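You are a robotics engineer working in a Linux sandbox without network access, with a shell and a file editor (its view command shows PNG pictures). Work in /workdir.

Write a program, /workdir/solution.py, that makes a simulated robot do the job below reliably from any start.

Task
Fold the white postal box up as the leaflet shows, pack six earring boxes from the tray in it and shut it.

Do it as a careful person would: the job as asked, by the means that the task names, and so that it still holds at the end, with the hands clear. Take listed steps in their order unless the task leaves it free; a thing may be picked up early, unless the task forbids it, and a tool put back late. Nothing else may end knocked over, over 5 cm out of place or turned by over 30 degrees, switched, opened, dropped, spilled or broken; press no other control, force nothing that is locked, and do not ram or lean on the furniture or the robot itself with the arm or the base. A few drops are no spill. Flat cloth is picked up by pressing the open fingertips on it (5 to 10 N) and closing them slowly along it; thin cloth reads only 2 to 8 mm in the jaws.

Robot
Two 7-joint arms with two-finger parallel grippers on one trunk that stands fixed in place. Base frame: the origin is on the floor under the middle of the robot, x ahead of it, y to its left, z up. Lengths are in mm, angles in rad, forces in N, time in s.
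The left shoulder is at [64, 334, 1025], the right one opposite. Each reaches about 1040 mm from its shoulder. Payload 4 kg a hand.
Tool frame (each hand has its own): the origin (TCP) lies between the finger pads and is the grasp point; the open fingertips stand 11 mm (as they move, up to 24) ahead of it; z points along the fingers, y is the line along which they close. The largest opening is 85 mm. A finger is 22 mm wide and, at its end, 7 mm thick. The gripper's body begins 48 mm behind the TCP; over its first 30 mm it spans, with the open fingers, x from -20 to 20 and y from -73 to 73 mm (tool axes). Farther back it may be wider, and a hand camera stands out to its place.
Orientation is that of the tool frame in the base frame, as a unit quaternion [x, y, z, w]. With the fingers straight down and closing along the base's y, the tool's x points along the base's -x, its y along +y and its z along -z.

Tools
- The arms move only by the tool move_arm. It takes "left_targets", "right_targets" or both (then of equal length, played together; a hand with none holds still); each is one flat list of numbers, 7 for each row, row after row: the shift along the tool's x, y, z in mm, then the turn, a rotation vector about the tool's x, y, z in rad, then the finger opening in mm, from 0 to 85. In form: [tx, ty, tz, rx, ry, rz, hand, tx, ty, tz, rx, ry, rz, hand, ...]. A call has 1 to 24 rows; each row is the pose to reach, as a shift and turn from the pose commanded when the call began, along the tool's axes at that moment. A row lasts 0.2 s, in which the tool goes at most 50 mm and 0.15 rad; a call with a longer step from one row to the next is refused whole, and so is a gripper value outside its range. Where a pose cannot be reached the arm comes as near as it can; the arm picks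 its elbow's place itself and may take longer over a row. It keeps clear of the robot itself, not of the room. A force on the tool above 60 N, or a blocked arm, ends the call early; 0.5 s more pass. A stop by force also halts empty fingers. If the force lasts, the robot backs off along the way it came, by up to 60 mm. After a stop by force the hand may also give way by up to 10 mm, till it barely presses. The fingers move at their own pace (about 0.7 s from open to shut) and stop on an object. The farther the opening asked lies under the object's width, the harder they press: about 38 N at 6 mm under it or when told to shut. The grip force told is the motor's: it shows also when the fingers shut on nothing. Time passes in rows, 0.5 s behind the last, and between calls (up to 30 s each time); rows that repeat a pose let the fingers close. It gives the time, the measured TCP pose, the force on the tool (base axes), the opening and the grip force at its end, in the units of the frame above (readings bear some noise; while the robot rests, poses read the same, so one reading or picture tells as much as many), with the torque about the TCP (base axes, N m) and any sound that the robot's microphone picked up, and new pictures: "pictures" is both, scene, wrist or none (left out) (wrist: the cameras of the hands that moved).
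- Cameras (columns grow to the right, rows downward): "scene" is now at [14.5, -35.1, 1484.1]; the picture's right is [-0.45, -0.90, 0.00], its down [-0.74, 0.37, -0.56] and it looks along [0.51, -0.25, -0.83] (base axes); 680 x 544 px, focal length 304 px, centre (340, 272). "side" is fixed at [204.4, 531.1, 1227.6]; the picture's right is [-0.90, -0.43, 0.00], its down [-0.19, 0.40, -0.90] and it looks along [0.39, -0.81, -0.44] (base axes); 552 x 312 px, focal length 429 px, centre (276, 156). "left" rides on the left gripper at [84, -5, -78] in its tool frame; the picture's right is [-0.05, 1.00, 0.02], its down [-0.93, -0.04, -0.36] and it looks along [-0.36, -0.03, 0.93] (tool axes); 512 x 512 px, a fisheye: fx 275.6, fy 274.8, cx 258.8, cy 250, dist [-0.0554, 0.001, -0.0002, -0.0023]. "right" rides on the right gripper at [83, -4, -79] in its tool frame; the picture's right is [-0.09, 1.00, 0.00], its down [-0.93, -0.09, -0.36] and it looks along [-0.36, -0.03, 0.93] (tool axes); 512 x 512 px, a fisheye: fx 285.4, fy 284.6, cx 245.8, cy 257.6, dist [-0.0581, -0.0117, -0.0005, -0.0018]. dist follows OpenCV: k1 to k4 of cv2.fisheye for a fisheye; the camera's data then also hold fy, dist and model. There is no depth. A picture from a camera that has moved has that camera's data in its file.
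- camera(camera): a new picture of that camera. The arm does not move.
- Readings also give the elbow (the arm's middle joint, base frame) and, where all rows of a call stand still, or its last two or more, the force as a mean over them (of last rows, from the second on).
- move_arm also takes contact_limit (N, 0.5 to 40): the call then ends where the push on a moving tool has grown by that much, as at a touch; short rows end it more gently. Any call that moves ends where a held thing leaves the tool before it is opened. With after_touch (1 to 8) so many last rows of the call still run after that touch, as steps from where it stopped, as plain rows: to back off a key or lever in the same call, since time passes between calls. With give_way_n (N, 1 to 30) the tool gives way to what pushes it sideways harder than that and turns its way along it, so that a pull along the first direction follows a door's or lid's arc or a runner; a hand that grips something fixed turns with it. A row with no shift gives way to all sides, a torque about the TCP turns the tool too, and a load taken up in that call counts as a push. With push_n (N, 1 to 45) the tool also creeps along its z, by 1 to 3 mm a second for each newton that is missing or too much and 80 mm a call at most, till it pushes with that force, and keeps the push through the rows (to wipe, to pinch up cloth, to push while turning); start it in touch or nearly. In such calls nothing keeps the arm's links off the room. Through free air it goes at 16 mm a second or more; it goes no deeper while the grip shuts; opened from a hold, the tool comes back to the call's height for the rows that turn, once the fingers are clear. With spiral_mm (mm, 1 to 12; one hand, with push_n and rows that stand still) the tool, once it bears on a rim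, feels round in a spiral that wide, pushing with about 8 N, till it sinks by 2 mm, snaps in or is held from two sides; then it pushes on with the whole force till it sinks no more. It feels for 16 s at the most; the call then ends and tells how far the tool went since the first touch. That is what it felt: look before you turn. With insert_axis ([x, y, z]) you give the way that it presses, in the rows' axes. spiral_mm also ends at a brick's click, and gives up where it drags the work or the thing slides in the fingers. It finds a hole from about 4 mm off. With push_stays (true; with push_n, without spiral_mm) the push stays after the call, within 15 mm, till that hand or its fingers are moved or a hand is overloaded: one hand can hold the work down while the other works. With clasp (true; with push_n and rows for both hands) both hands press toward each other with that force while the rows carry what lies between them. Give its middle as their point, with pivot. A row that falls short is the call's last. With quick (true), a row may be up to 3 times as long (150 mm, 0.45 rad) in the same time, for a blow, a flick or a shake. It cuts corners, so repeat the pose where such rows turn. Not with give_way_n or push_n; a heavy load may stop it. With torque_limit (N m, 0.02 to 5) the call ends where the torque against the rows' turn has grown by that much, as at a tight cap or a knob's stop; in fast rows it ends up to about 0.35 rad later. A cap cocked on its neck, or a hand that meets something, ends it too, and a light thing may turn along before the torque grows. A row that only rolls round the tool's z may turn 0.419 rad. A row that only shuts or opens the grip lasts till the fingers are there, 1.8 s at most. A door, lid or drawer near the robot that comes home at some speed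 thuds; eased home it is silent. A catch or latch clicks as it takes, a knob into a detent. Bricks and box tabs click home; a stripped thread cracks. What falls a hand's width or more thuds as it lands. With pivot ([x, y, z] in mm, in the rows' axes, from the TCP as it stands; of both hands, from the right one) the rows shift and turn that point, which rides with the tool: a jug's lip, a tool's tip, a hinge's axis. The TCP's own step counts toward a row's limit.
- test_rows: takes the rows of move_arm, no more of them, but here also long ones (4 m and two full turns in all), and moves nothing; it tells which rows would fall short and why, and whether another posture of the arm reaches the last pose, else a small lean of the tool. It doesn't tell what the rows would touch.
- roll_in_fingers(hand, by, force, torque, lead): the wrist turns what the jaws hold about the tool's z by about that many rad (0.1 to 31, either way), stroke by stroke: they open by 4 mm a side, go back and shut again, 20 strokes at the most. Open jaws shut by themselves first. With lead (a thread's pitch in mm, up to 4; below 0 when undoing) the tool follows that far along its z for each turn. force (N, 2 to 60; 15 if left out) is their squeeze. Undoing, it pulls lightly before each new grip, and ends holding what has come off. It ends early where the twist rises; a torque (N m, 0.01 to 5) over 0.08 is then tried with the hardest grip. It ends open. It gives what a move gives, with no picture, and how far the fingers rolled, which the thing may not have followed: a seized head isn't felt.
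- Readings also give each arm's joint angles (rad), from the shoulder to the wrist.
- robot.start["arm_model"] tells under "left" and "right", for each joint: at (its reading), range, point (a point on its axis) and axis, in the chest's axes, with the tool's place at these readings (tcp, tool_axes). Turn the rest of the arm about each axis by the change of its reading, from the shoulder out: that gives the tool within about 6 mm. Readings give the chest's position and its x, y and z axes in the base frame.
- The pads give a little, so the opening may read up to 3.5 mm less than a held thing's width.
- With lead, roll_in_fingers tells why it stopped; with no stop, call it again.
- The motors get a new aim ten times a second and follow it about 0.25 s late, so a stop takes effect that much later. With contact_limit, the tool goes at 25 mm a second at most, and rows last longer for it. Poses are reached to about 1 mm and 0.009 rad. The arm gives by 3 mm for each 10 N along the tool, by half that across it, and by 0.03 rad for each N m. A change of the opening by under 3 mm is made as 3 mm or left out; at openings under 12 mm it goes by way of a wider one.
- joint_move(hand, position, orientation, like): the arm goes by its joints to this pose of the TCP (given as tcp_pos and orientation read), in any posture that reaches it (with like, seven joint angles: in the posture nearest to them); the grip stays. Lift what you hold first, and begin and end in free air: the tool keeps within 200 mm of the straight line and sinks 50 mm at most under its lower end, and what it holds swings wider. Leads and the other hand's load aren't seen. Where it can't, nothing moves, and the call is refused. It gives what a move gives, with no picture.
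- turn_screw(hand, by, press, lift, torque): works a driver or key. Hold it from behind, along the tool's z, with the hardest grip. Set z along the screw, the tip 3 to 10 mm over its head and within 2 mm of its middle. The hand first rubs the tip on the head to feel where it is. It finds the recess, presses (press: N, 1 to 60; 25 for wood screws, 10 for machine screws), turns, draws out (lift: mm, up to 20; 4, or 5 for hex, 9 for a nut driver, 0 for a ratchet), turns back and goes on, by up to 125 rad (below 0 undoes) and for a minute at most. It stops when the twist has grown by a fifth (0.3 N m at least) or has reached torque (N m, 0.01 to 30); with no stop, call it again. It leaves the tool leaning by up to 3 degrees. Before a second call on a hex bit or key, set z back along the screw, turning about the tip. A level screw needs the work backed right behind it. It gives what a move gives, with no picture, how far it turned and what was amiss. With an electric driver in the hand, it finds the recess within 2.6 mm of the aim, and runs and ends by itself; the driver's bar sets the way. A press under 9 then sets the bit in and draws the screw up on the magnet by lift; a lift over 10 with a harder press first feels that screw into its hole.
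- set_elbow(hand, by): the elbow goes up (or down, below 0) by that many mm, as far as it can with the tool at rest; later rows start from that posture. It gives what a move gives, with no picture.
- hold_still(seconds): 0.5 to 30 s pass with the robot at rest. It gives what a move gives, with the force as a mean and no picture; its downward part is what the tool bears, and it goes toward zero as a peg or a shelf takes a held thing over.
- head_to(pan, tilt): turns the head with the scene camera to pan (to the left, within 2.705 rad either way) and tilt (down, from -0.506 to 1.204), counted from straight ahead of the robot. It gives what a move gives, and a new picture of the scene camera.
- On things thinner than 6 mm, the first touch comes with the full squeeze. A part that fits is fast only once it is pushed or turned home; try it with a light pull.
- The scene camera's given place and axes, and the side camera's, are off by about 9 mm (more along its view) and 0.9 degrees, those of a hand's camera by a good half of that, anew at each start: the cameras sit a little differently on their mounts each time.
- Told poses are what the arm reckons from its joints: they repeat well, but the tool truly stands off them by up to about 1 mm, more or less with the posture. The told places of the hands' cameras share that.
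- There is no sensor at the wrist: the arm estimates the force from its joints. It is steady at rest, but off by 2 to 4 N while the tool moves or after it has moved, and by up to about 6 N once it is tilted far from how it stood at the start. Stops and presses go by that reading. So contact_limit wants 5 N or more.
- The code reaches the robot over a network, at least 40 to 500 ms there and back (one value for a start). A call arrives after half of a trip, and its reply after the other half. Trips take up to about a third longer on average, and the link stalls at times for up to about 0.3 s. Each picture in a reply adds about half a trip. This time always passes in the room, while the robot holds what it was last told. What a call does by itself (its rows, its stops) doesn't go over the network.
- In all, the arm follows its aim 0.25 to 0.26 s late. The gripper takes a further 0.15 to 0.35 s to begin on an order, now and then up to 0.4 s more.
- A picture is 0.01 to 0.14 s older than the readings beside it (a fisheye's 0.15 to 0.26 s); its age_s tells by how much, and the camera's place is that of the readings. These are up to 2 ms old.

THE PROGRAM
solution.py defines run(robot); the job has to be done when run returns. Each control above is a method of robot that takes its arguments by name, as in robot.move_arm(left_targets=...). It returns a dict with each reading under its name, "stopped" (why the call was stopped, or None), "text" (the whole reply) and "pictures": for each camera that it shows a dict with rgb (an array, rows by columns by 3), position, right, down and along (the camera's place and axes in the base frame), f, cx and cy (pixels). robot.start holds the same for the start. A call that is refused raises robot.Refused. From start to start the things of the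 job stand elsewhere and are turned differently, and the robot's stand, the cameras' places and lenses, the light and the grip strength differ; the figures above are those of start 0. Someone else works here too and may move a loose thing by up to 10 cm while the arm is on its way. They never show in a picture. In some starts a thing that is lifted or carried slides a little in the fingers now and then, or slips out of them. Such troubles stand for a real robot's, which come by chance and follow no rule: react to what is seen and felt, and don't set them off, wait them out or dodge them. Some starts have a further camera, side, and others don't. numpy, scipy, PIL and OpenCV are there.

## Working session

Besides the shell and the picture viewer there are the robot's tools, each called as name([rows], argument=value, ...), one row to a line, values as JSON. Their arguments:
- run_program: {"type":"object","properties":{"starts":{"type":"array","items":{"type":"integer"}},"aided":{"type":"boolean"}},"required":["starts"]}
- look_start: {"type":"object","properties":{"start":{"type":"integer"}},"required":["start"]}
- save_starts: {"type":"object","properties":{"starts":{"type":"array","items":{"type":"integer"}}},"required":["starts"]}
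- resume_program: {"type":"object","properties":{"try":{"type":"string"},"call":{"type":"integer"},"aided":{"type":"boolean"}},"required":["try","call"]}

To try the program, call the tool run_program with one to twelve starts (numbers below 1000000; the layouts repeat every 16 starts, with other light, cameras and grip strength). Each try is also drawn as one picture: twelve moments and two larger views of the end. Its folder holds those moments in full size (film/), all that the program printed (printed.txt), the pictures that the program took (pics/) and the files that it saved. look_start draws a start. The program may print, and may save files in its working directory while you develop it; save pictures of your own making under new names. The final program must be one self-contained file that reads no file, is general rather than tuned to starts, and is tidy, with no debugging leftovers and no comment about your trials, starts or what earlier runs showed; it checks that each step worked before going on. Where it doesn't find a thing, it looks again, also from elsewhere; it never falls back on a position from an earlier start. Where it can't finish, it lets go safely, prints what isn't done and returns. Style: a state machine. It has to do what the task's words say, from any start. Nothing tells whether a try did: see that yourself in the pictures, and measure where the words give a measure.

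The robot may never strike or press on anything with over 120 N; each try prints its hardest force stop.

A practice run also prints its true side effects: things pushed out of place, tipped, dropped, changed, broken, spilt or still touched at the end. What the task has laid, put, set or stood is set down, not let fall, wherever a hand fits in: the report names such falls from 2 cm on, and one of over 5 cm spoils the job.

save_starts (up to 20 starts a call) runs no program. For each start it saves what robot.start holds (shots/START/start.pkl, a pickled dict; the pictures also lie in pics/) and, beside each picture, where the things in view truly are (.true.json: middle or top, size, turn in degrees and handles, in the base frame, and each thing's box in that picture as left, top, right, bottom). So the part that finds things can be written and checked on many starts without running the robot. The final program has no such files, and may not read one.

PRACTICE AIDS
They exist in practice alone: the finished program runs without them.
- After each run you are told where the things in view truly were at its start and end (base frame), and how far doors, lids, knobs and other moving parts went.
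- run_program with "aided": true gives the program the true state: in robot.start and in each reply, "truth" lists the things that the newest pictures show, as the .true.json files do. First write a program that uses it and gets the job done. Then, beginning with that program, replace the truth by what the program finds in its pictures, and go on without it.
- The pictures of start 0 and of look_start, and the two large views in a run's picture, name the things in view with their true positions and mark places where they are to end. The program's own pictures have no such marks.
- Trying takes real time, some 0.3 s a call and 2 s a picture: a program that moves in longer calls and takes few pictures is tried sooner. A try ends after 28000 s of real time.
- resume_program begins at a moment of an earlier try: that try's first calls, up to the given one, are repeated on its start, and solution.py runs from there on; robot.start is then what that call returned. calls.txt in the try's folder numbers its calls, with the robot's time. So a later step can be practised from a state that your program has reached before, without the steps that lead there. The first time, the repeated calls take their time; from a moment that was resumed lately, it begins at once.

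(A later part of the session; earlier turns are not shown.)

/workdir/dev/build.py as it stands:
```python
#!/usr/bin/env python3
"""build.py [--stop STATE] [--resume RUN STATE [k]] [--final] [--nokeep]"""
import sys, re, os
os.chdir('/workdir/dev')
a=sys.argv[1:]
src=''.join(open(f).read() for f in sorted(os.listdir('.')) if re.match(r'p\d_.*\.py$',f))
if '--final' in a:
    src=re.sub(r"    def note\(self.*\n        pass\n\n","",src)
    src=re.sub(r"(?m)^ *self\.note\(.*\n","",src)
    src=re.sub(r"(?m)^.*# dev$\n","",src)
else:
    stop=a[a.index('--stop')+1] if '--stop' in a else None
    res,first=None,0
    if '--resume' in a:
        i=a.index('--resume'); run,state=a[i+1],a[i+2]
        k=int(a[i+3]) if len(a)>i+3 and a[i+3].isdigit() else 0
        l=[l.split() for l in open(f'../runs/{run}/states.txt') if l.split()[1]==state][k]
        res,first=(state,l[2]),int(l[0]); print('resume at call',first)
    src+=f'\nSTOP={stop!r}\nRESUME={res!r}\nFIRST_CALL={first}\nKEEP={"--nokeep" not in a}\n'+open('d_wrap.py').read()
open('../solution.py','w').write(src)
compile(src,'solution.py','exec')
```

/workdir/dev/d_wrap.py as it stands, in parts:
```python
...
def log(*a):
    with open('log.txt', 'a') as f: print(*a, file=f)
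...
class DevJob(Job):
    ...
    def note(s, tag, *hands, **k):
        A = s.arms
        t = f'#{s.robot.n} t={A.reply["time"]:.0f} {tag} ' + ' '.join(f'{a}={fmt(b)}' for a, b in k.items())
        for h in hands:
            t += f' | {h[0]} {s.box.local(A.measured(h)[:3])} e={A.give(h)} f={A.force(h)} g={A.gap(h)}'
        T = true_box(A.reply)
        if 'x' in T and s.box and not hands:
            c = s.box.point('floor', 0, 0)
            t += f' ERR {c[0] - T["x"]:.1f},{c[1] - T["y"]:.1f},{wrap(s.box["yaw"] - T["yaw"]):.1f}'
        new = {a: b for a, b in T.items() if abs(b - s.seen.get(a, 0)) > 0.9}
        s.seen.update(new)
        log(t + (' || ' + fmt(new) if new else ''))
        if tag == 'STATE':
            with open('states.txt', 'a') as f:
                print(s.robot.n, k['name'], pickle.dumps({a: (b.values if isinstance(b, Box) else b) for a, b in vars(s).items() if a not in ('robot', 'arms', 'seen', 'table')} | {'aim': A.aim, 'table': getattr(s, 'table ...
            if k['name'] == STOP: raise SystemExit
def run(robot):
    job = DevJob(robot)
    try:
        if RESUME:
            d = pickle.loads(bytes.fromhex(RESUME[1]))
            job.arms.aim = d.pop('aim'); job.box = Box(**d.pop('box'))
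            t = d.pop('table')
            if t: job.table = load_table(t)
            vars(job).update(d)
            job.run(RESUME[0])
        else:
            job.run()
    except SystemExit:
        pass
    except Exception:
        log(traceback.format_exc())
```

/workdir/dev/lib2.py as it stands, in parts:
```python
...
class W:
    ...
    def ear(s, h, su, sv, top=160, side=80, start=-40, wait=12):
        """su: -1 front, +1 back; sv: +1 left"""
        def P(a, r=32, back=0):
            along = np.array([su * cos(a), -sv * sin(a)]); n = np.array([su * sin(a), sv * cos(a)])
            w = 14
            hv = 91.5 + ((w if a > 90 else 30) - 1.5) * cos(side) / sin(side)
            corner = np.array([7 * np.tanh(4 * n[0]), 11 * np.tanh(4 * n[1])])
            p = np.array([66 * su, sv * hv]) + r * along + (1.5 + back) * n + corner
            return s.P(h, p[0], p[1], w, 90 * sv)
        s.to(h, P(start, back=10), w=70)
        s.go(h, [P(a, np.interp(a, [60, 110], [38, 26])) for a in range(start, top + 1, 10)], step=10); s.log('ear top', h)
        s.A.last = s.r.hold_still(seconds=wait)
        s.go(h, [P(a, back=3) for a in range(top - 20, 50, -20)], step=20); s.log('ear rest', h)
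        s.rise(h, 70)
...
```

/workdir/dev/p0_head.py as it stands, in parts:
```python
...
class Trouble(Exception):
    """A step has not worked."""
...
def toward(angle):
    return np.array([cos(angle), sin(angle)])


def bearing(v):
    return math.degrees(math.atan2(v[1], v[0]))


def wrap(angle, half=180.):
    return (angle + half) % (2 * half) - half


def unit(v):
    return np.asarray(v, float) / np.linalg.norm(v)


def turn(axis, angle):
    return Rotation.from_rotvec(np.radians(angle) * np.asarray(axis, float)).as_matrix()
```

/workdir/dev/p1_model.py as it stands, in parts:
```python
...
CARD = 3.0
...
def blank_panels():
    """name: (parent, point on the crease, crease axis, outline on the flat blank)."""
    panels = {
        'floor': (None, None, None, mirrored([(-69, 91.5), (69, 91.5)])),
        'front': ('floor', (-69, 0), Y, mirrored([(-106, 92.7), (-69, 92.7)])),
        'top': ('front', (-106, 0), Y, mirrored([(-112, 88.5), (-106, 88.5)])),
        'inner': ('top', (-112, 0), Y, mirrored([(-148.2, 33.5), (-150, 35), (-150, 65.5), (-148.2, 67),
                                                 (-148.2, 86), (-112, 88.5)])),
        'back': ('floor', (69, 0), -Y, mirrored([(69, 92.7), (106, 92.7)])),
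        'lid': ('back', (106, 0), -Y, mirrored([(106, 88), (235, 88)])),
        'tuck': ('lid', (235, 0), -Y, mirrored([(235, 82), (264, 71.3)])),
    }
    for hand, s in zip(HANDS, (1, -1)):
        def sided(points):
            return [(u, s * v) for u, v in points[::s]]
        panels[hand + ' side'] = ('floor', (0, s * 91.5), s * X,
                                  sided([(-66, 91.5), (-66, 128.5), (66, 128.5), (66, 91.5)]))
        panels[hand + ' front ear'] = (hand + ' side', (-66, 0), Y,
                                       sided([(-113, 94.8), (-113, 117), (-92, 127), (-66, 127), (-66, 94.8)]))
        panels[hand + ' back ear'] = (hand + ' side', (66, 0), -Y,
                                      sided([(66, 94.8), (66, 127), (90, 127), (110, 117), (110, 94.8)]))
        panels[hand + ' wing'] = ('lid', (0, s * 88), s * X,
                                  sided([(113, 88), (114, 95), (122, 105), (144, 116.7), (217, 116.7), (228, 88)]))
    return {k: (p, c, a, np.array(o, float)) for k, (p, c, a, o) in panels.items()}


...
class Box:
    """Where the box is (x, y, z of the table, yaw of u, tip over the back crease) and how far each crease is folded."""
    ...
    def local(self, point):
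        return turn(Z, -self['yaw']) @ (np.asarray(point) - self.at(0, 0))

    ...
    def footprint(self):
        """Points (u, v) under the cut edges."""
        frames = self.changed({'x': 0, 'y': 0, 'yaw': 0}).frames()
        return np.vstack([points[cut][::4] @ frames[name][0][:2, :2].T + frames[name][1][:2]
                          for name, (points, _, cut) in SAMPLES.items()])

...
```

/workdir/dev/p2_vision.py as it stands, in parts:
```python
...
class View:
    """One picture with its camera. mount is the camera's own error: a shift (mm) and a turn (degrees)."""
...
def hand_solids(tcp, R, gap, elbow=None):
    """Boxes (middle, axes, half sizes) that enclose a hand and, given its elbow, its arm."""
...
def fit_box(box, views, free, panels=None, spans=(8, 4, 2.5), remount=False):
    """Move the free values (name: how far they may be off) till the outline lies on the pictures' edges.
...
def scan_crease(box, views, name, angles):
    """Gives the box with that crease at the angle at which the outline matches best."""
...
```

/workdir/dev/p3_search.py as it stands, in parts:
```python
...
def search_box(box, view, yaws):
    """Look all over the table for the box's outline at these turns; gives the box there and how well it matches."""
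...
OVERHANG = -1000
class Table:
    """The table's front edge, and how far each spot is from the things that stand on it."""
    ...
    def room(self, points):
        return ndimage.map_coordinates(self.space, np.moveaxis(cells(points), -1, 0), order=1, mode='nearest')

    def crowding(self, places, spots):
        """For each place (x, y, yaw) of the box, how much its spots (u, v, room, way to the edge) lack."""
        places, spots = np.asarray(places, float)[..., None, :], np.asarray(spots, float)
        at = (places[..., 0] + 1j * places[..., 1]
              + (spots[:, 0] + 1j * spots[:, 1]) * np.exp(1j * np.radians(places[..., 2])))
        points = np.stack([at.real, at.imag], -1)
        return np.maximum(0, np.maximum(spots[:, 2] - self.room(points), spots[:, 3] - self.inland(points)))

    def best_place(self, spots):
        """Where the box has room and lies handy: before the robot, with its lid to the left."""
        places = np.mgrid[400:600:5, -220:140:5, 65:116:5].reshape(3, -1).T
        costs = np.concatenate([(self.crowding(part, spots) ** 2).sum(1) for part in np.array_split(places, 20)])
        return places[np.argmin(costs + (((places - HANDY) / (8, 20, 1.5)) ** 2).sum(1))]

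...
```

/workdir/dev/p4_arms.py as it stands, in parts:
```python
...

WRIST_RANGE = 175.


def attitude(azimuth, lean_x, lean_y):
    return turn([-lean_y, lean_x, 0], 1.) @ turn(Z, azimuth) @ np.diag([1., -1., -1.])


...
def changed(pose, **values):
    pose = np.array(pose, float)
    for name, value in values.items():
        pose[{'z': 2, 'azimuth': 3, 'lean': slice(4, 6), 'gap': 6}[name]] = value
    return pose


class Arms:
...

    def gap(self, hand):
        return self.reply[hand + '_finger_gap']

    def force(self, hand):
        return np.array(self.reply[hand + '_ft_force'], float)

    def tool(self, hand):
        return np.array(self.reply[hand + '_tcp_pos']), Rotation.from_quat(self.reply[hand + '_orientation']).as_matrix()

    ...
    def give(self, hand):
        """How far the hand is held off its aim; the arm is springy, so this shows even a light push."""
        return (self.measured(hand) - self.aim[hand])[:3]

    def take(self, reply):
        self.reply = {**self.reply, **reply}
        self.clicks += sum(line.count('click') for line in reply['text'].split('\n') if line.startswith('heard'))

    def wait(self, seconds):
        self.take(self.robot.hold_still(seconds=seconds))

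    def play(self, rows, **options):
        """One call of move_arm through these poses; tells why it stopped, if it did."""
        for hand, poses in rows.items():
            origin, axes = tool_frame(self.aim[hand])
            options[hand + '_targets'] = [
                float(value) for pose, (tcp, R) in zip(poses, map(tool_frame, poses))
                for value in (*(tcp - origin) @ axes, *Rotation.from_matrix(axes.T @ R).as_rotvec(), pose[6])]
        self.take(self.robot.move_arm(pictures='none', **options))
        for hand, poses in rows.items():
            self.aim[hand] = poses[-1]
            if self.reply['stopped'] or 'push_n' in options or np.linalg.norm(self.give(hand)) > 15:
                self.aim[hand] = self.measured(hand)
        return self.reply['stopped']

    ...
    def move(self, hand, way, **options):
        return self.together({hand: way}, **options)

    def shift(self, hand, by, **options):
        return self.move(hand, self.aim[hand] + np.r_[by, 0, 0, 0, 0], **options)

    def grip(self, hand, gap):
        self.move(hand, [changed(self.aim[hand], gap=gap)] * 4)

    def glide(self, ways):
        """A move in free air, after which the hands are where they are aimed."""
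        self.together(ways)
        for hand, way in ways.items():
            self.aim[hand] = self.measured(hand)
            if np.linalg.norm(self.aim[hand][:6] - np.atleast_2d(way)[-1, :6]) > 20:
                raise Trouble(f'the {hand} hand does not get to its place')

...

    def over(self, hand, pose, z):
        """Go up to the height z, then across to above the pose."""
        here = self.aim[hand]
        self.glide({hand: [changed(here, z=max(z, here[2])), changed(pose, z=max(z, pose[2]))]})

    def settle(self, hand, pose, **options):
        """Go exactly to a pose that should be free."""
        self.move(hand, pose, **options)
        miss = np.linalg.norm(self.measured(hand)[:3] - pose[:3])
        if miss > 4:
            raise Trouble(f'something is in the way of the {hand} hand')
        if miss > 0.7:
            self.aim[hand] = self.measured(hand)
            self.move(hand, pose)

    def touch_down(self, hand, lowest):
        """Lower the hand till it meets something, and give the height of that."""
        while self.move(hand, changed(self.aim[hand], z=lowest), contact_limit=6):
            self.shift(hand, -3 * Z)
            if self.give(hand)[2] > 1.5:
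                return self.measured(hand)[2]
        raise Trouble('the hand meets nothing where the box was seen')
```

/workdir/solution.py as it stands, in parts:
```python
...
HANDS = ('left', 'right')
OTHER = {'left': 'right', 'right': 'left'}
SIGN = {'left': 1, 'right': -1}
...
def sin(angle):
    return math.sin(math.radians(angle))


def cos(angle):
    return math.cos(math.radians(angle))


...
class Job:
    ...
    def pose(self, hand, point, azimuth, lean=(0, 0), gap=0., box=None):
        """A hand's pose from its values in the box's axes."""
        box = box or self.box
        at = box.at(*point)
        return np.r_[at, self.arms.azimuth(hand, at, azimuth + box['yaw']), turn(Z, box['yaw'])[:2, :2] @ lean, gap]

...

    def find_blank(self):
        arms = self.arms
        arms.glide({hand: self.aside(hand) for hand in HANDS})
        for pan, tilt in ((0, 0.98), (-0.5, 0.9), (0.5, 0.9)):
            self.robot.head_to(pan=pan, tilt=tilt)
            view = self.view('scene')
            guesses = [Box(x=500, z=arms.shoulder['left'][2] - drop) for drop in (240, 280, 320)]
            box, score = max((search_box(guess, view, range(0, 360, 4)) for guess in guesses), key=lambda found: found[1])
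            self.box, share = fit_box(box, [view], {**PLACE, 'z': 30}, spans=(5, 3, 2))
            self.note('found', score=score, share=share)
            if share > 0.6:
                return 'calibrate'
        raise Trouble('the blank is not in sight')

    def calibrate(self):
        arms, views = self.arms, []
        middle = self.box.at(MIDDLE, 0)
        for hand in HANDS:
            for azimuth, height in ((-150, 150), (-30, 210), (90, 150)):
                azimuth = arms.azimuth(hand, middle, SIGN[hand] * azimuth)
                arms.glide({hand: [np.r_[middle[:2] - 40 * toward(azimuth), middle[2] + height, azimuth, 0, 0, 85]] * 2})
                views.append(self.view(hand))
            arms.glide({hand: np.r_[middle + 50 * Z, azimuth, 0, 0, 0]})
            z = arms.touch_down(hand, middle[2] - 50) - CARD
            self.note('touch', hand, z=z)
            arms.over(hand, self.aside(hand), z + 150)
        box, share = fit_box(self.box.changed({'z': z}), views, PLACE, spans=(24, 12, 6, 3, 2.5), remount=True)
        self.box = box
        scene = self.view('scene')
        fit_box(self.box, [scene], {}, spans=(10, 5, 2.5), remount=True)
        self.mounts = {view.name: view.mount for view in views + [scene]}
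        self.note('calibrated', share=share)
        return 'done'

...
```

View /tmp/m.png

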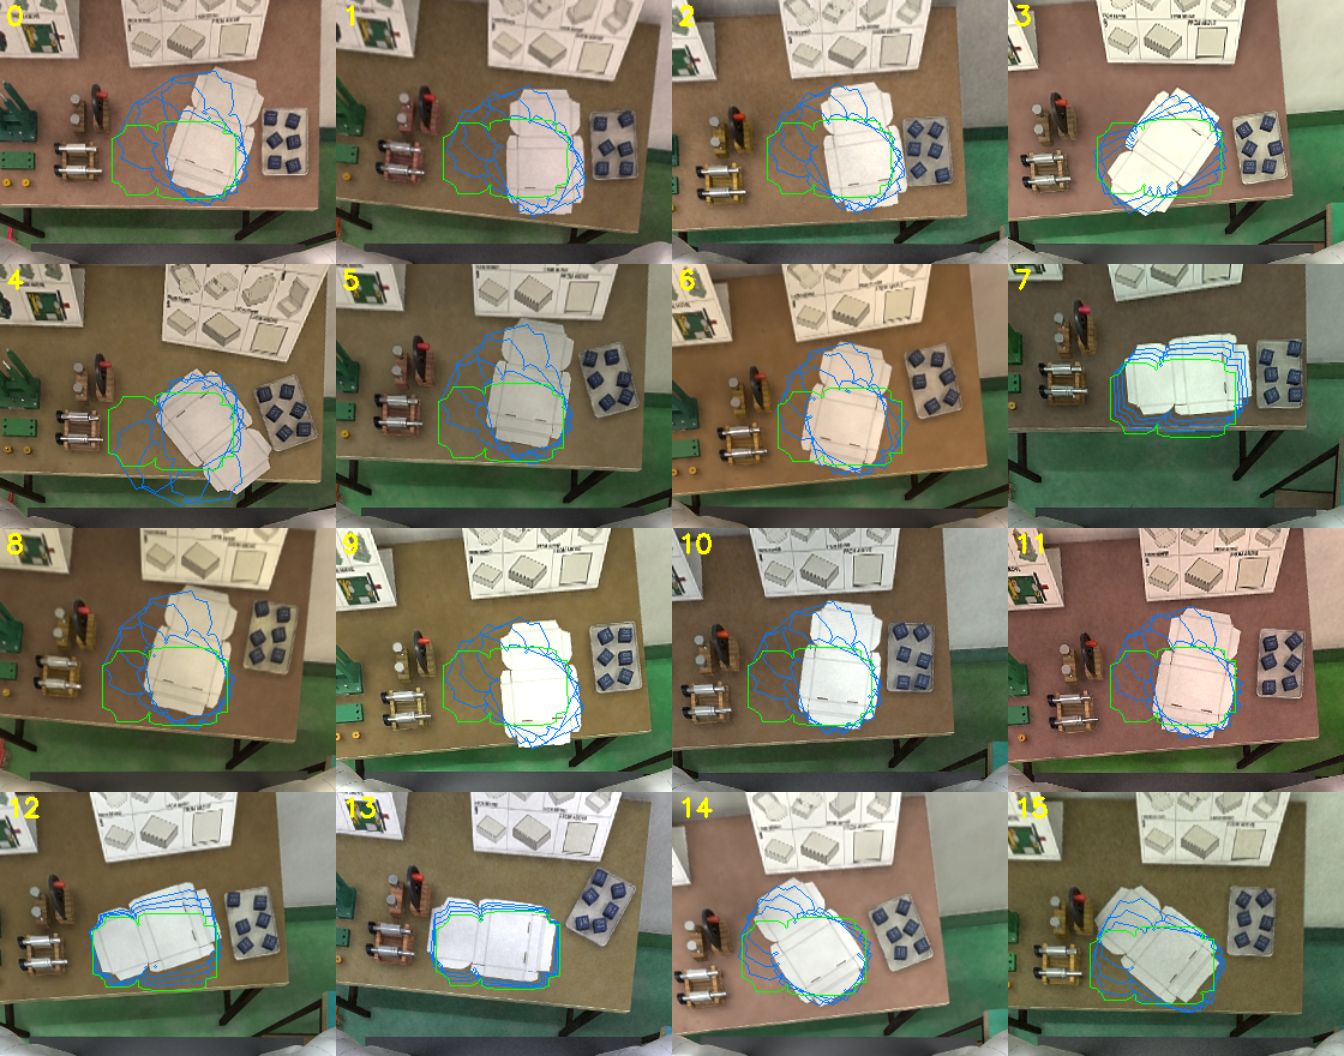

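```bash
cd /workdir/dev && python3 - <<'E'
s=open('p4_arms.py').read()
a=s.index("    def over(self"); b=s.index("    def settle(self")
s=s[:a]+'''    def over(self, hand, pose, z):
        """Go up to the height z, then across to above the pose; the wrist turns well away from the other hand."""
        here, there = (changed(p, z=max(z, p[2])) for p in (self.aim[hand], pose))
        way = [here, there]
        if abs(here[3] - there[3]) > 30:
            s = SIGN[hand]
            clear = s * self.aim[OTHER[hand]][1] + 250
            way[1:1] = [np.r_[max(p[0], 430), s * clear, p[2:]] for p in (here, there) if s * p[1] < clear]
        self.glide({hand: way})

    def aside(self, *hands, z):
        """Go up to the height z, then out of the way."""
        ways = {hand: [changed(self.aim[hand], z=max(z, self.aim[hand][2])),
                       np.r_[self.shoulder[hand] + (350, 50 * SIGN[hand], 0), 60 * SIGN[hand], 0, 0, 85]] for hand in hands}
        ways = {hand: way for hand, way in ways.items() if np.linalg.norm(way[1] - self.aim[hand]) > 20}
        if ways:
            self.glide(ways)

'''+s[b:]
s=s.replace('''    def touch_down(''','''    def press(self, hand, force=40):
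        """Press on what is just below, without pushing it sideways, and keep pressing."""
        free = self.force(hand)
        if not self.shift(hand, -20 * Z, contact_limit=6):
            raise Trouble('there is nothing to hold down')
        self.move(hand, [self.aim[hand]] * 5, push_n=force, push_stays=True)
        eased = self.aim[hand] + np.r_[(self.force(hand) - free)[:2] / 1.8, np.zeros(5)]
        self.move(hand, [eased] * 5, push_n=force, push_stays=True)

    def touch_down(''')
s=s.replace('''    def gap(self, hand):''','''    def strain(self, hand, pose):
        """How far the pose lies beyond what the arm reaches with ease."""
        wrist = pose[:3] - 330 * attitude(*pose[3:6])[:, 2]
        distance = np.linalg.norm(wrist - self.shoulder[hand])
        return max(0, abs(pose[3] - self.outward(hand, pose)) - 150) + max(0, distance - 680, 290 - distance)

    def gap(self, hand):''')
s=s.replace("WRIST_RANGE = 175.\n\n","")
open('p4_arms.py','w').write(s)
E
cat > p5_job.py <<'E'
# ---------------------------------------------------------------- the job

PLACE = {'x': 20, 'y': 20, 'yaw': 5}
MIDDLE = 57.  # u of the blank's middle
TRAVEL = 160.  # height at which the hands pass over everything


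class Flap:
    """A part of the blank that one hand folds up from the table: its crease's middle, outward direction and length."""

    def __init__(self, name, crease, out, length, gap, bite):
        self.name, self.crease, self.out, self.length, self.gap, self.bite = name, crease, out, length, gap, bite

    def spots(self):
        """Where the fingers and the hand's camera need room."""
        return [(*(self.crease + (self.length + d) * toward(self.out) + k * toward(self.out + 90)), 20, edge)
                for d, width, edge in ((6, 30, 10), (28, 30, OVERHANG), (70, 45, OVERHANG), (125, 45, OVERHANG))
                for k in (-width, 0, width)]

    def behind(self, angle, r, press=0., up=0.):
        """The point of its outer face at r from the crease, as (outward, up)."""
        return r * cos(angle) + CARD / 2 * sin(angle) - press, CARD / 2 * (1 - cos(angle)) + r * sin(angle) + up


SIDES = {side: Flap(side + ' side', (0, 91.5 * s), 90 * s, 37, 50, 10) for side, s in SIGN.items()}
WINGS = {side: Flap(side + ' wing', (180, 88 * s), 90 * s, 29, 40, 11) for side, s in SIGN.items()}
FRONT = Flap('front', (-69, 0), 180, 79.2, 40, 6.5)


def front_chain(front, top, inner, r, off):
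    """The point of the inner wall at r from its crease and off its middle plane, as (outward, up)."""
    point, angle = np.array([0, CARD / 2]), 0
    for length, fold in ((37, front), (6, top), (r, inner)):
        angle += fold
        point = point + length * toward(angle)
    return point + off * toward(angle - 90)


class Job:
    def __init__(self, robot):
        self.robot, self.arms = robot, Arms(robot)
        self.box, self.table, self.mounts = None, None, {}
        self.first, self.attempt = None, 0

    # ---- looking

    def view(self, camera):
        arms = self.arms
        arms.take(self.robot.camera(camera=camera))
        solids = [solid for hand in HANDS for solid in
                  hand_solids(*arms.tool(hand), arms.gap(hand), None if hand == camera else arms.reply[hand + '_elbow'])]
        return View(arms.reply['pictures'][camera], camera, self.mounts.get(camera), solids)

    def expect(self, changes):
        self.box = self.box.changed(changes)

    def confirm(self, hand, panels=None):
        """A last look from where the hand is, before it touches the box."""
        box, share = fit_box(self.box, [self.view(hand)], {'x': 3, 'y': 3, 'yaw': 1}, panels, spans=(10, 5, 2.5))
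        moved = np.linalg.norm(box.at(0, 0) - self.box.at(0, 0))
        self.note('confirm', share=share, moved=moved)
        if share < 0.4 or moved > 8:
            raise Trouble('the box has moved')
        self.box = box

    def inspect(self, hand, creases):
        """Look down on the box: where it is, and at which of the given angles these creases are."""
        arms = self.arms
        self.rise(hand)
        self.aside(OTHER[hand])
        point = self.box.at(30, 0, 190) - 40 * X
        arms.over(hand, np.r_[point, 0, 0, 0, 85], point[2])
        views = [self.view(hand)]
        box, _ = fit_box(self.box, views, PLACE, spans=(16, 8, 4))
        for name, angles in creases.items():
            box = scan_crease(box, views, name, angles)
        box, share = fit_box(box, views, {**PLACE, **dict.fromkeys(creases, 10)}, spans=(4, 2.5))
        if share < 0.5:
            raise Trouble('the box is not as expected')
        self.box = box
        self.note('inspect', share=share, angles={name: box[name] for name in creases})

    def require(self, name, least, most):
        if not least <= self.box[name] <= most:
            raise Trouble(f'the {name} stands at {self.box[name]:.0f} degrees')

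    def map_table(self):
        self.aside(*HANDS)
        self.table = Table(self.view('scene'), self.box)

    # ---- moving about the box

    def pose(self, hand, point, azimuth, lean=(0, 0), gap=0., box=None):
        """A hand's pose from its values in the box's axes."""
        box = box or self.box
        at = box.at(*point)
        return np.r_[at, self.arms.azimuth(hand, at, azimuth + box['yaw']), turn(Z, box['yaw'])[:2, :2] @ lean, gap]

    def aside(self, *hands):
        self.arms.aside(*hands, z=self.box['z'] + TRAVEL)

    def rise(self, hand, height=TRAVEL):
        self.arms.rise(hand, self.box['z'] + height)

    def reach(self, hand, pose, height=TRAVEL, look=False, panels=None):
        """Go to the pose from above."""
        self.arms.over(hand, pose, self.box['z'] + height)
        if look:
            point = self.box.local(pose[:3])
            self.arms.glide({hand: changed(pose, z=max(pose[2], self.box['z'] + 90))})
            self.confirm(hand, panels)
            pose = np.r_[self.box.at(*point), pose[3:]]
        self.arms.settle(hand, pose)

    def hold(self, hand, point, away):
        """Hold the card down at this point, with the hand leaning away from the work and toward its own side."""
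        own = 90 * SIGN[hand] - self.box['yaw']
        self.reach(hand, self.pose(hand, (*point, 13), own, 18 * unit(toward(away) + toward(own))), look=True)
        self.arms.press(hand)
        self.note('hold', hand)

    def pinch(self, hand, point, azimuth, thickness):
        """Take a wall between the fingers."""
        self.reach(hand, self.pose(hand, (*point, 12), azimuth, gap=34), look=True)
        self.arms.grip(hand, 0)
        self.note('pinch', hand)
        if abs(self.arms.gap(hand) - thickness) > 0.7 * thickness:
            raise Trouble('the wall is not between the fingers')

    def slide(self, hand, point, azimuth, way):
        """Slide the box along these places by the wall that the hand holds."""
        boxes = [self.box.changed(dict(zip(PLACE, place))) for place in way]
        self.arms.move(hand, [self.pose(hand, (*point, 12.5), azimuth, box=box) for box in boxes], step=16, swing=5)
        self.box = boxes[-1]
        self.note('slid', hand)

    def plan(self, spots):
        """The way to a place where the box and these spots round it have room."""
        outline = [(u, v, 18, OVERHANG) for u, v in self.box.footprint()] + [(0, 0, 0, 100)]
        start = self.box['x'], self.box['y'], 90 + wrap(self.box['yaw'] - 90)
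        return self.table.way(start, self.table.best_place(outline + spots), outline)

    # ---- folding

    def against(self, hand, flap, points):
        """Poses with the flanks of both fingers at these points (outward, up) from the flap's crease."""
        return [self.pose(hand, (*(flap.crease + (d + 11) * toward(flap.out)), w), flap.out, gap=flap.gap) for d, w in points]

    def lift(self, hand, flap, panels=None):
        """Press against the flap's cut edge and take it up by friction to 60 degrees."""
        arms, length, bite = self.arms, flap.length, flap.bite
        if self.box[flap.name] > 25:
            self.reach(hand, self.against(hand, flap, [flap.behind(self.box[flap.name], length, -10, -10)])[0],
                       look=True, panels=panels)
            return
        self.reach(hand, self.against(hand, flap, [(length + 6, 7)])[0], look=True, panels=panels)
        arms.move(hand, self.against(hand, flap, [(length + 5, -2), (length - 5, -2)]), step=4)
        outward = toward(flap.out + self.box['yaw'])
        off = np.clip(arms.give(hand)[:2] @ outward - 5, -2, 2)
        self.note('edge', hand, off=off)
        self.expect({'x': self.box['x'] + off * outward[0], 'y': self.box['y'] + off * outward[1]})
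        first = math.degrees(12 / length)
        loosen = [flap.behind(a, length, bite * cos(a), -0.6 * bite * sin(a)) for a in (first / 2, first, first, first / 2)]
        arms.move(hand, self.against(hand, flap, [(length - bite, -2)] * 2 + loosen + [(length + 4, 5)]), step=4)
        self.note('first', hand)
        arc = [flap.behind(a, length, np.interp(a, (10, 25), (bite, 0.7 * bite)) * cos(a), -4 * sin(a))
               for a in (10, 20, 30, 45, 60)]
        arms.move(hand, self.against(hand, flap, [(length + 4, -1)] + [(length - bite, -1)] * 2 + arc), step=4 + length / 30)
        self.note('lift', hand)
        if arms.give(hand)[2] > 6:
            raise Trouble(f'the {flap.name} is jammed')

    def overfold(self, hand, flap, top):
        """Fold the lifted flap far over and keep it there, so that it springs back to upright."""
        r = 0.76 * flap.length
        way = [flap.behind(75, flap.length, 2, -7), flap.behind(90, r, 2)]
        way += [flap.behind(a, r, 2 * sin(a), 1.5 * cos(a)) for a in np.linspace(105, top, 6)]
        self.arms.move(hand, self.against(hand, flap, way), step=5)
        self.note('top', hand)
        self.arms.wait(10)
        way = [flap.behind(a, r) for a in (140, 120, 100)] + [flap.behind(90, r, -22)]
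        self.arms.move(hand, self.against(hand, flap, way), step=10)
        self.expect({flap.name: 0.58 * top})
        self.note('rest', hand)

    def side_strain(self, side, hand):
        flap = SIDES[side]
        pose = self.against(hand, flap, [(flap.length, 0)])[0]
        across = max(0, -SIGN[hand] * sin(pose[3]) - 0.2)
        return self.arms.strain(hand, pose) + 100 * across + abs(pose[3] - self.arms.outward(hand, pose)) / 100

    def fold_side(self, side):
        flap = SIDES[side]
        hand = min(HANDS, key=lambda hand: self.side_strain(side, hand))
        self.note('side', side=side, hand=hand)
        self.aside(hand)
        self.hold(OTHER[hand], (0, -40 * SIGN[side]), -flap.out)
        self.lift(hand, flap)
        self.overfold(hand, flap, 158 + 3 * self.attempt)
        ears = [side + ' front ear', side + ' back ear']
        self.expect(dict.fromkeys(ears, -20))
        self.inspect(hand, {flap.name: range(0, 111, 6), **dict.fromkeys(ears, range(-48, 13, 6))})
        self.require(flap.name, 82, 104)

    def fold_ear(self, hand, side, end):
        """Swing an ear far in with the shut fingers, then set its side upright again."""
        su, sv = (1 if end == 'back' else -1), SIGN[side]

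        def behind(angle, r, clear=0.):
            normal = toward(90 - angle)
            u, v = (66, 91.5) + r * toward(-angle) + (CARD / 2 + clear) * normal + (11, 7) * np.tanh(4 * normal)
            return self.pose(hand, (su * u, sv * v, 14), 90 - 90 * su)

        name = f'{side} {end} ear'
        start = min(self.box[name], 60) - 12
        self.reach(hand, behind(start, 36, 8), height=70)
        self.arms.move(hand, [behind(a, np.interp(a, (60, 110), (38, 26))) for a in np.linspace(start, 160, 20)], step=10)
        self.note('ear top', hand)
        self.arms.wait(10)
        self.arms.move(hand, [behind(a, 30, 3) for a in range(140, 50, -20)], step=20)
        self.expect({name: 94})
        self.note('ear rest', hand)

    def right_side(self, hand, side):
        """Push a side that has been drawn outward back in."""
        def outside(v):
            return self.pose(hand, (-40, SIGN[side] * (v + 7), 28), 180)

        self.reach(hand, outside(110), height=70)
        self.arms.move(hand, [outside(90)] * 2 + [outside(110)], step=5)
        self.note('nudged', hand)

    # ---- the states; each gives the name of the next

    def find_blank(self):
        arms = self.arms
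        arms.aside(*HANDS, z=0)
        for pan, tilt in ((0, 0.98), (-0.5, 0.9), (0.5, 0.9)):
            self.robot.head_to(pan=pan, tilt=tilt)
            view = self.view('scene')
            guesses = [Box(x=500, z=arms.shoulder['left'][2] - drop) for drop in (240, 280, 320)]
            box, score = max((search_box(guess, view, range(0, 360, 4)) for guess in guesses), key=lambda found: found[1])
            self.box, share = fit_box(box, [view], {**PLACE, 'z': 30}, spans=(5, 3, 2))
            self.note('found', score=score, share=share)
            if share > 0.6:
                return 'calibrate'
        raise Trouble('the blank is not in sight')

    def calibrate(self):
        arms, views = self.arms, []
        middle = self.box.at(MIDDLE, 0)
        for hand in HANDS:
            for azimuth, height in ((-150, 150), (-40, 210), (70, 150)):
                azimuth = arms.azimuth(hand, middle, SIGN[hand] * azimuth)
                arms.glide({hand: [np.r_[middle[:2] - 40 * toward(azimuth), middle[2] + height, azimuth, 0, 0, 85]] * 2})
                views.append(self.view(hand))
            arms.glide({hand: np.r_[middle + 50 * Z, azimuth, 0, 0, 0]})
            z = arms.touch_down(hand, middle[2] - 50) - CARD
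            self.aside(hand)
        box, share = fit_box(self.box.changed({'z': z}), views, PLACE, spans=(24, 12, 6, 3, 2.5), remount=True)
        self.box = box
        scene = self.view('scene')
        fit_box(self.box, [scene], {}, spans=(10, 5, 2.5), remount=True)
        self.mounts = {view.name: view.mount for view in views + [scene]}
        self.note('calibrated', share=share)
        return 'fold_first_side'

    def fold_first_side(self):
        self.map_table()
        place = [self.box[name] for name in PLACE]
        self.first = min(HANDS, key=lambda side: self.table.crowding(place, SIDES[side].spots()).max()
                         + min(self.side_strain(side, hand) for hand in HANDS) - self.box[side + ' side'])
        self.fold_side(self.first)
        return 'turn_blank'

    def turn_blank(self):
        self.map_table()
        way = self.plan(FRONT.spots()[:6] + SIDES[OTHER[self.first]].spots())
        point = SIDES[self.first].crease

        def strain(grip):
            poses = [self.pose(grip[0], (*point, 12), grip[1], box=self.box.changed(dict(zip(PLACE, place)))) for place in way]
            return sum(self.arms.strain(grip[0], pose) + abs(pose[3]) / 100 for pose in poses)

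        hand, azimuth = min(((hand, azimuth) for hand in HANDS for azimuth in (0, 180)), key=strain)
        self.pinch(hand, point, azimuth, CARD)
        self.slide(hand, point, azimuth, way)
        self.arms.grip(hand, 34)
        self.inspect(hand, {self.first + ' side': ()})
        if np.linalg.norm(self.box.at(0, 0)[:2] - way[-1, :2]) > 10 or abs(self.box['yaw'] - way[-1, 2]) > 6:
            raise Trouble('the blank has not come along')
        return 'fold_second_side'

    def fold_second_side(self):
        self.fold_side(OTHER[self.first])
        return 'fold_front_ears'

    def fold_front_ears(self):
        self.aside('right')
        self.hold('left', (50, 0), 0)
        for side in HANDS:
            if self.box[side + ' front ear'] < 80:
                self.fold_ear('right', side, 'front')
            self.right_side('right', side)
        self.inspect('right', {**{side + ' side': range(70, 105, 5) for side in HANDS},
                               **{side + ' front ear': range(-40, 111, 6) for side in HANDS}})
        for side in HANDS:
            self.require(side + ' side', 82, 104)
            self.require(side + ' front ear', 80, 120)
        return 'raise_front'

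    def raise_front(self):
        self.aside('right')
        self.hold('left', (50, 0), 0)
        self.lift('right', FRONT)
        way = [(75, 78.5, 2, -10), (88, 62, 2), (88, 62, 2), (70, 78.5, 0, -20), (45, 78.5, -15, -10)]
        self.arms.move('right', self.against('right', FRONT, [FRONT.behind(*point) for point in way]), step=7)
        self.note('front', 'right')
        self.expect({'front': 42})
        self.inspect('right', {'front': range(0, 70, 4), 'inner': range(0, 60, 6)})
        self.require('front', 28, 100)
        return 'roll_front'

    def roll_front(self):
        """One finger backs the front wall while the other draws the inner wall over the ears and down."""
        arms, hand = self.arms, 'right'

        def between(outer, inner):
            (d, w), span = np.mean([outer, inner], 0), np.subtract(outer, inner)
            return self.pose(hand, (-69 - d, 0, w), -90, (bearing(span), 0), np.linalg.norm(span))

        def rolled(front, top, inner, tilt, r=27, press=0, gap=None):
            point = front_chain(front, top, inner, r, CARD / 2 - press)
            if 180 - front - top - inner > tilt:
                point = point + 7 * toward(-tilt)
            return between(point + (gap or (2.5 - point[0]) / cos(tilt)) * toward(-tilt), point)

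        self.aside(hand)
        self.hold('left', (50, 0), 0)
        self.reach(hand, rolled(self.box['front'], self.box['top'], self.box['inner'], 30, 36, -14, 38))
        way = [rolled(60, 6, 4, 30, 30, 0, 38), rolled(78, 10, 6, 30, gap=38), rolled(91, 14, 8, 30, gap=38),
               rolled(91, 40, 10, 30, 27, 2, 38), rolled(91, 65, 10, 25, 27, 2, 38), rolled(91, 90, 12, 20, 27, 2),
               rolled(91, 91, 35, 15, 27, 2), rolled(91, 95, 50, 5, 30, 1)]
        way += [between((outer, 3), (inner, 3)) for outer, inner in ((2.5, -24.5), (2, -17), (2, -12), (1.5, -7.5))]
        arms.move(hand, np.repeat(way, 5, axis=0), step=5)
        arms.grip(hand, 0)
        self.note('rolled', hand)
        if not 7 < arms.gap(hand) < 14:
            raise Trouble('the inner wall has not come over')
        arms.grip(hand, 30)
        self.expect({'front': 90, 'top': 90, 'inner': 90, 'left front ear': 90, 'right front ear': 90})
        return 'lock_front'

    def lock_front(self):
        arms, hand = self.arms, 'right'
        self.rise('left')
        self.reach(hand, self.pose(hand, (-64, 0, 50), -90), height=80)
        arms.move(hand, self.pose(hand, (-64, 0, 29), -90), step=2)
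        self.note('locked', hand, clicks=arms.clicks)
        self.inspect(hand, {'front': range(60, 100, 5)})
        self.require('front', 84, 96)
        return 'done'

    def note(self, *a, **k):
        pass

    def run(self, state='find_blank'):
        while state != 'done':
            self.note('STATE', name=state)
            state = getattr(self, state)()
        self.note('STATE', name=state)


def run(robot):
    Job(robot).run()
E
python3 - <<'E'
s=open('/workdir/dev/d_wrap.py').read()
s=s.replace(", 'table': getattr(s, 'table', None) and s.table.dump()}","}").replace("{'aim': A.aim}","{'aim': A.aim, 'clicks': A.clicks}")
s=s.replace("""            t = d.pop('table')
            if t: job.table = load_table(t)
""","""            d.pop('table', None); job.arms.clicks = d.pop('clicks', 0)
""")
s=s.replace("        if tag == 'STATE':\n","        if tag == 'STATE':\n            s.state = k['name']\n")
open('/workdir/dev/d_wrap.py','w').write(s)
E
cat > lg.sh <<'E'
#!/bin/bash
# lg.sh RUNPREFIX [grep pattern] [width]
cd /workdir/runs
for d in $(ls -d $1* | sort -V); do echo "== $d"; grep -E "${2:-.}" $d/log.txt | sed -E 's/\.0\b//g; s/\[ +/[/g; s/ +/ /g; s/\. /  /g; s/\.\]/]/g; s/ +/ /g' | cut -c1-${3:-170}; done
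E
chmod +x lg.sh; ./build.py
```

```text
(no output)
```

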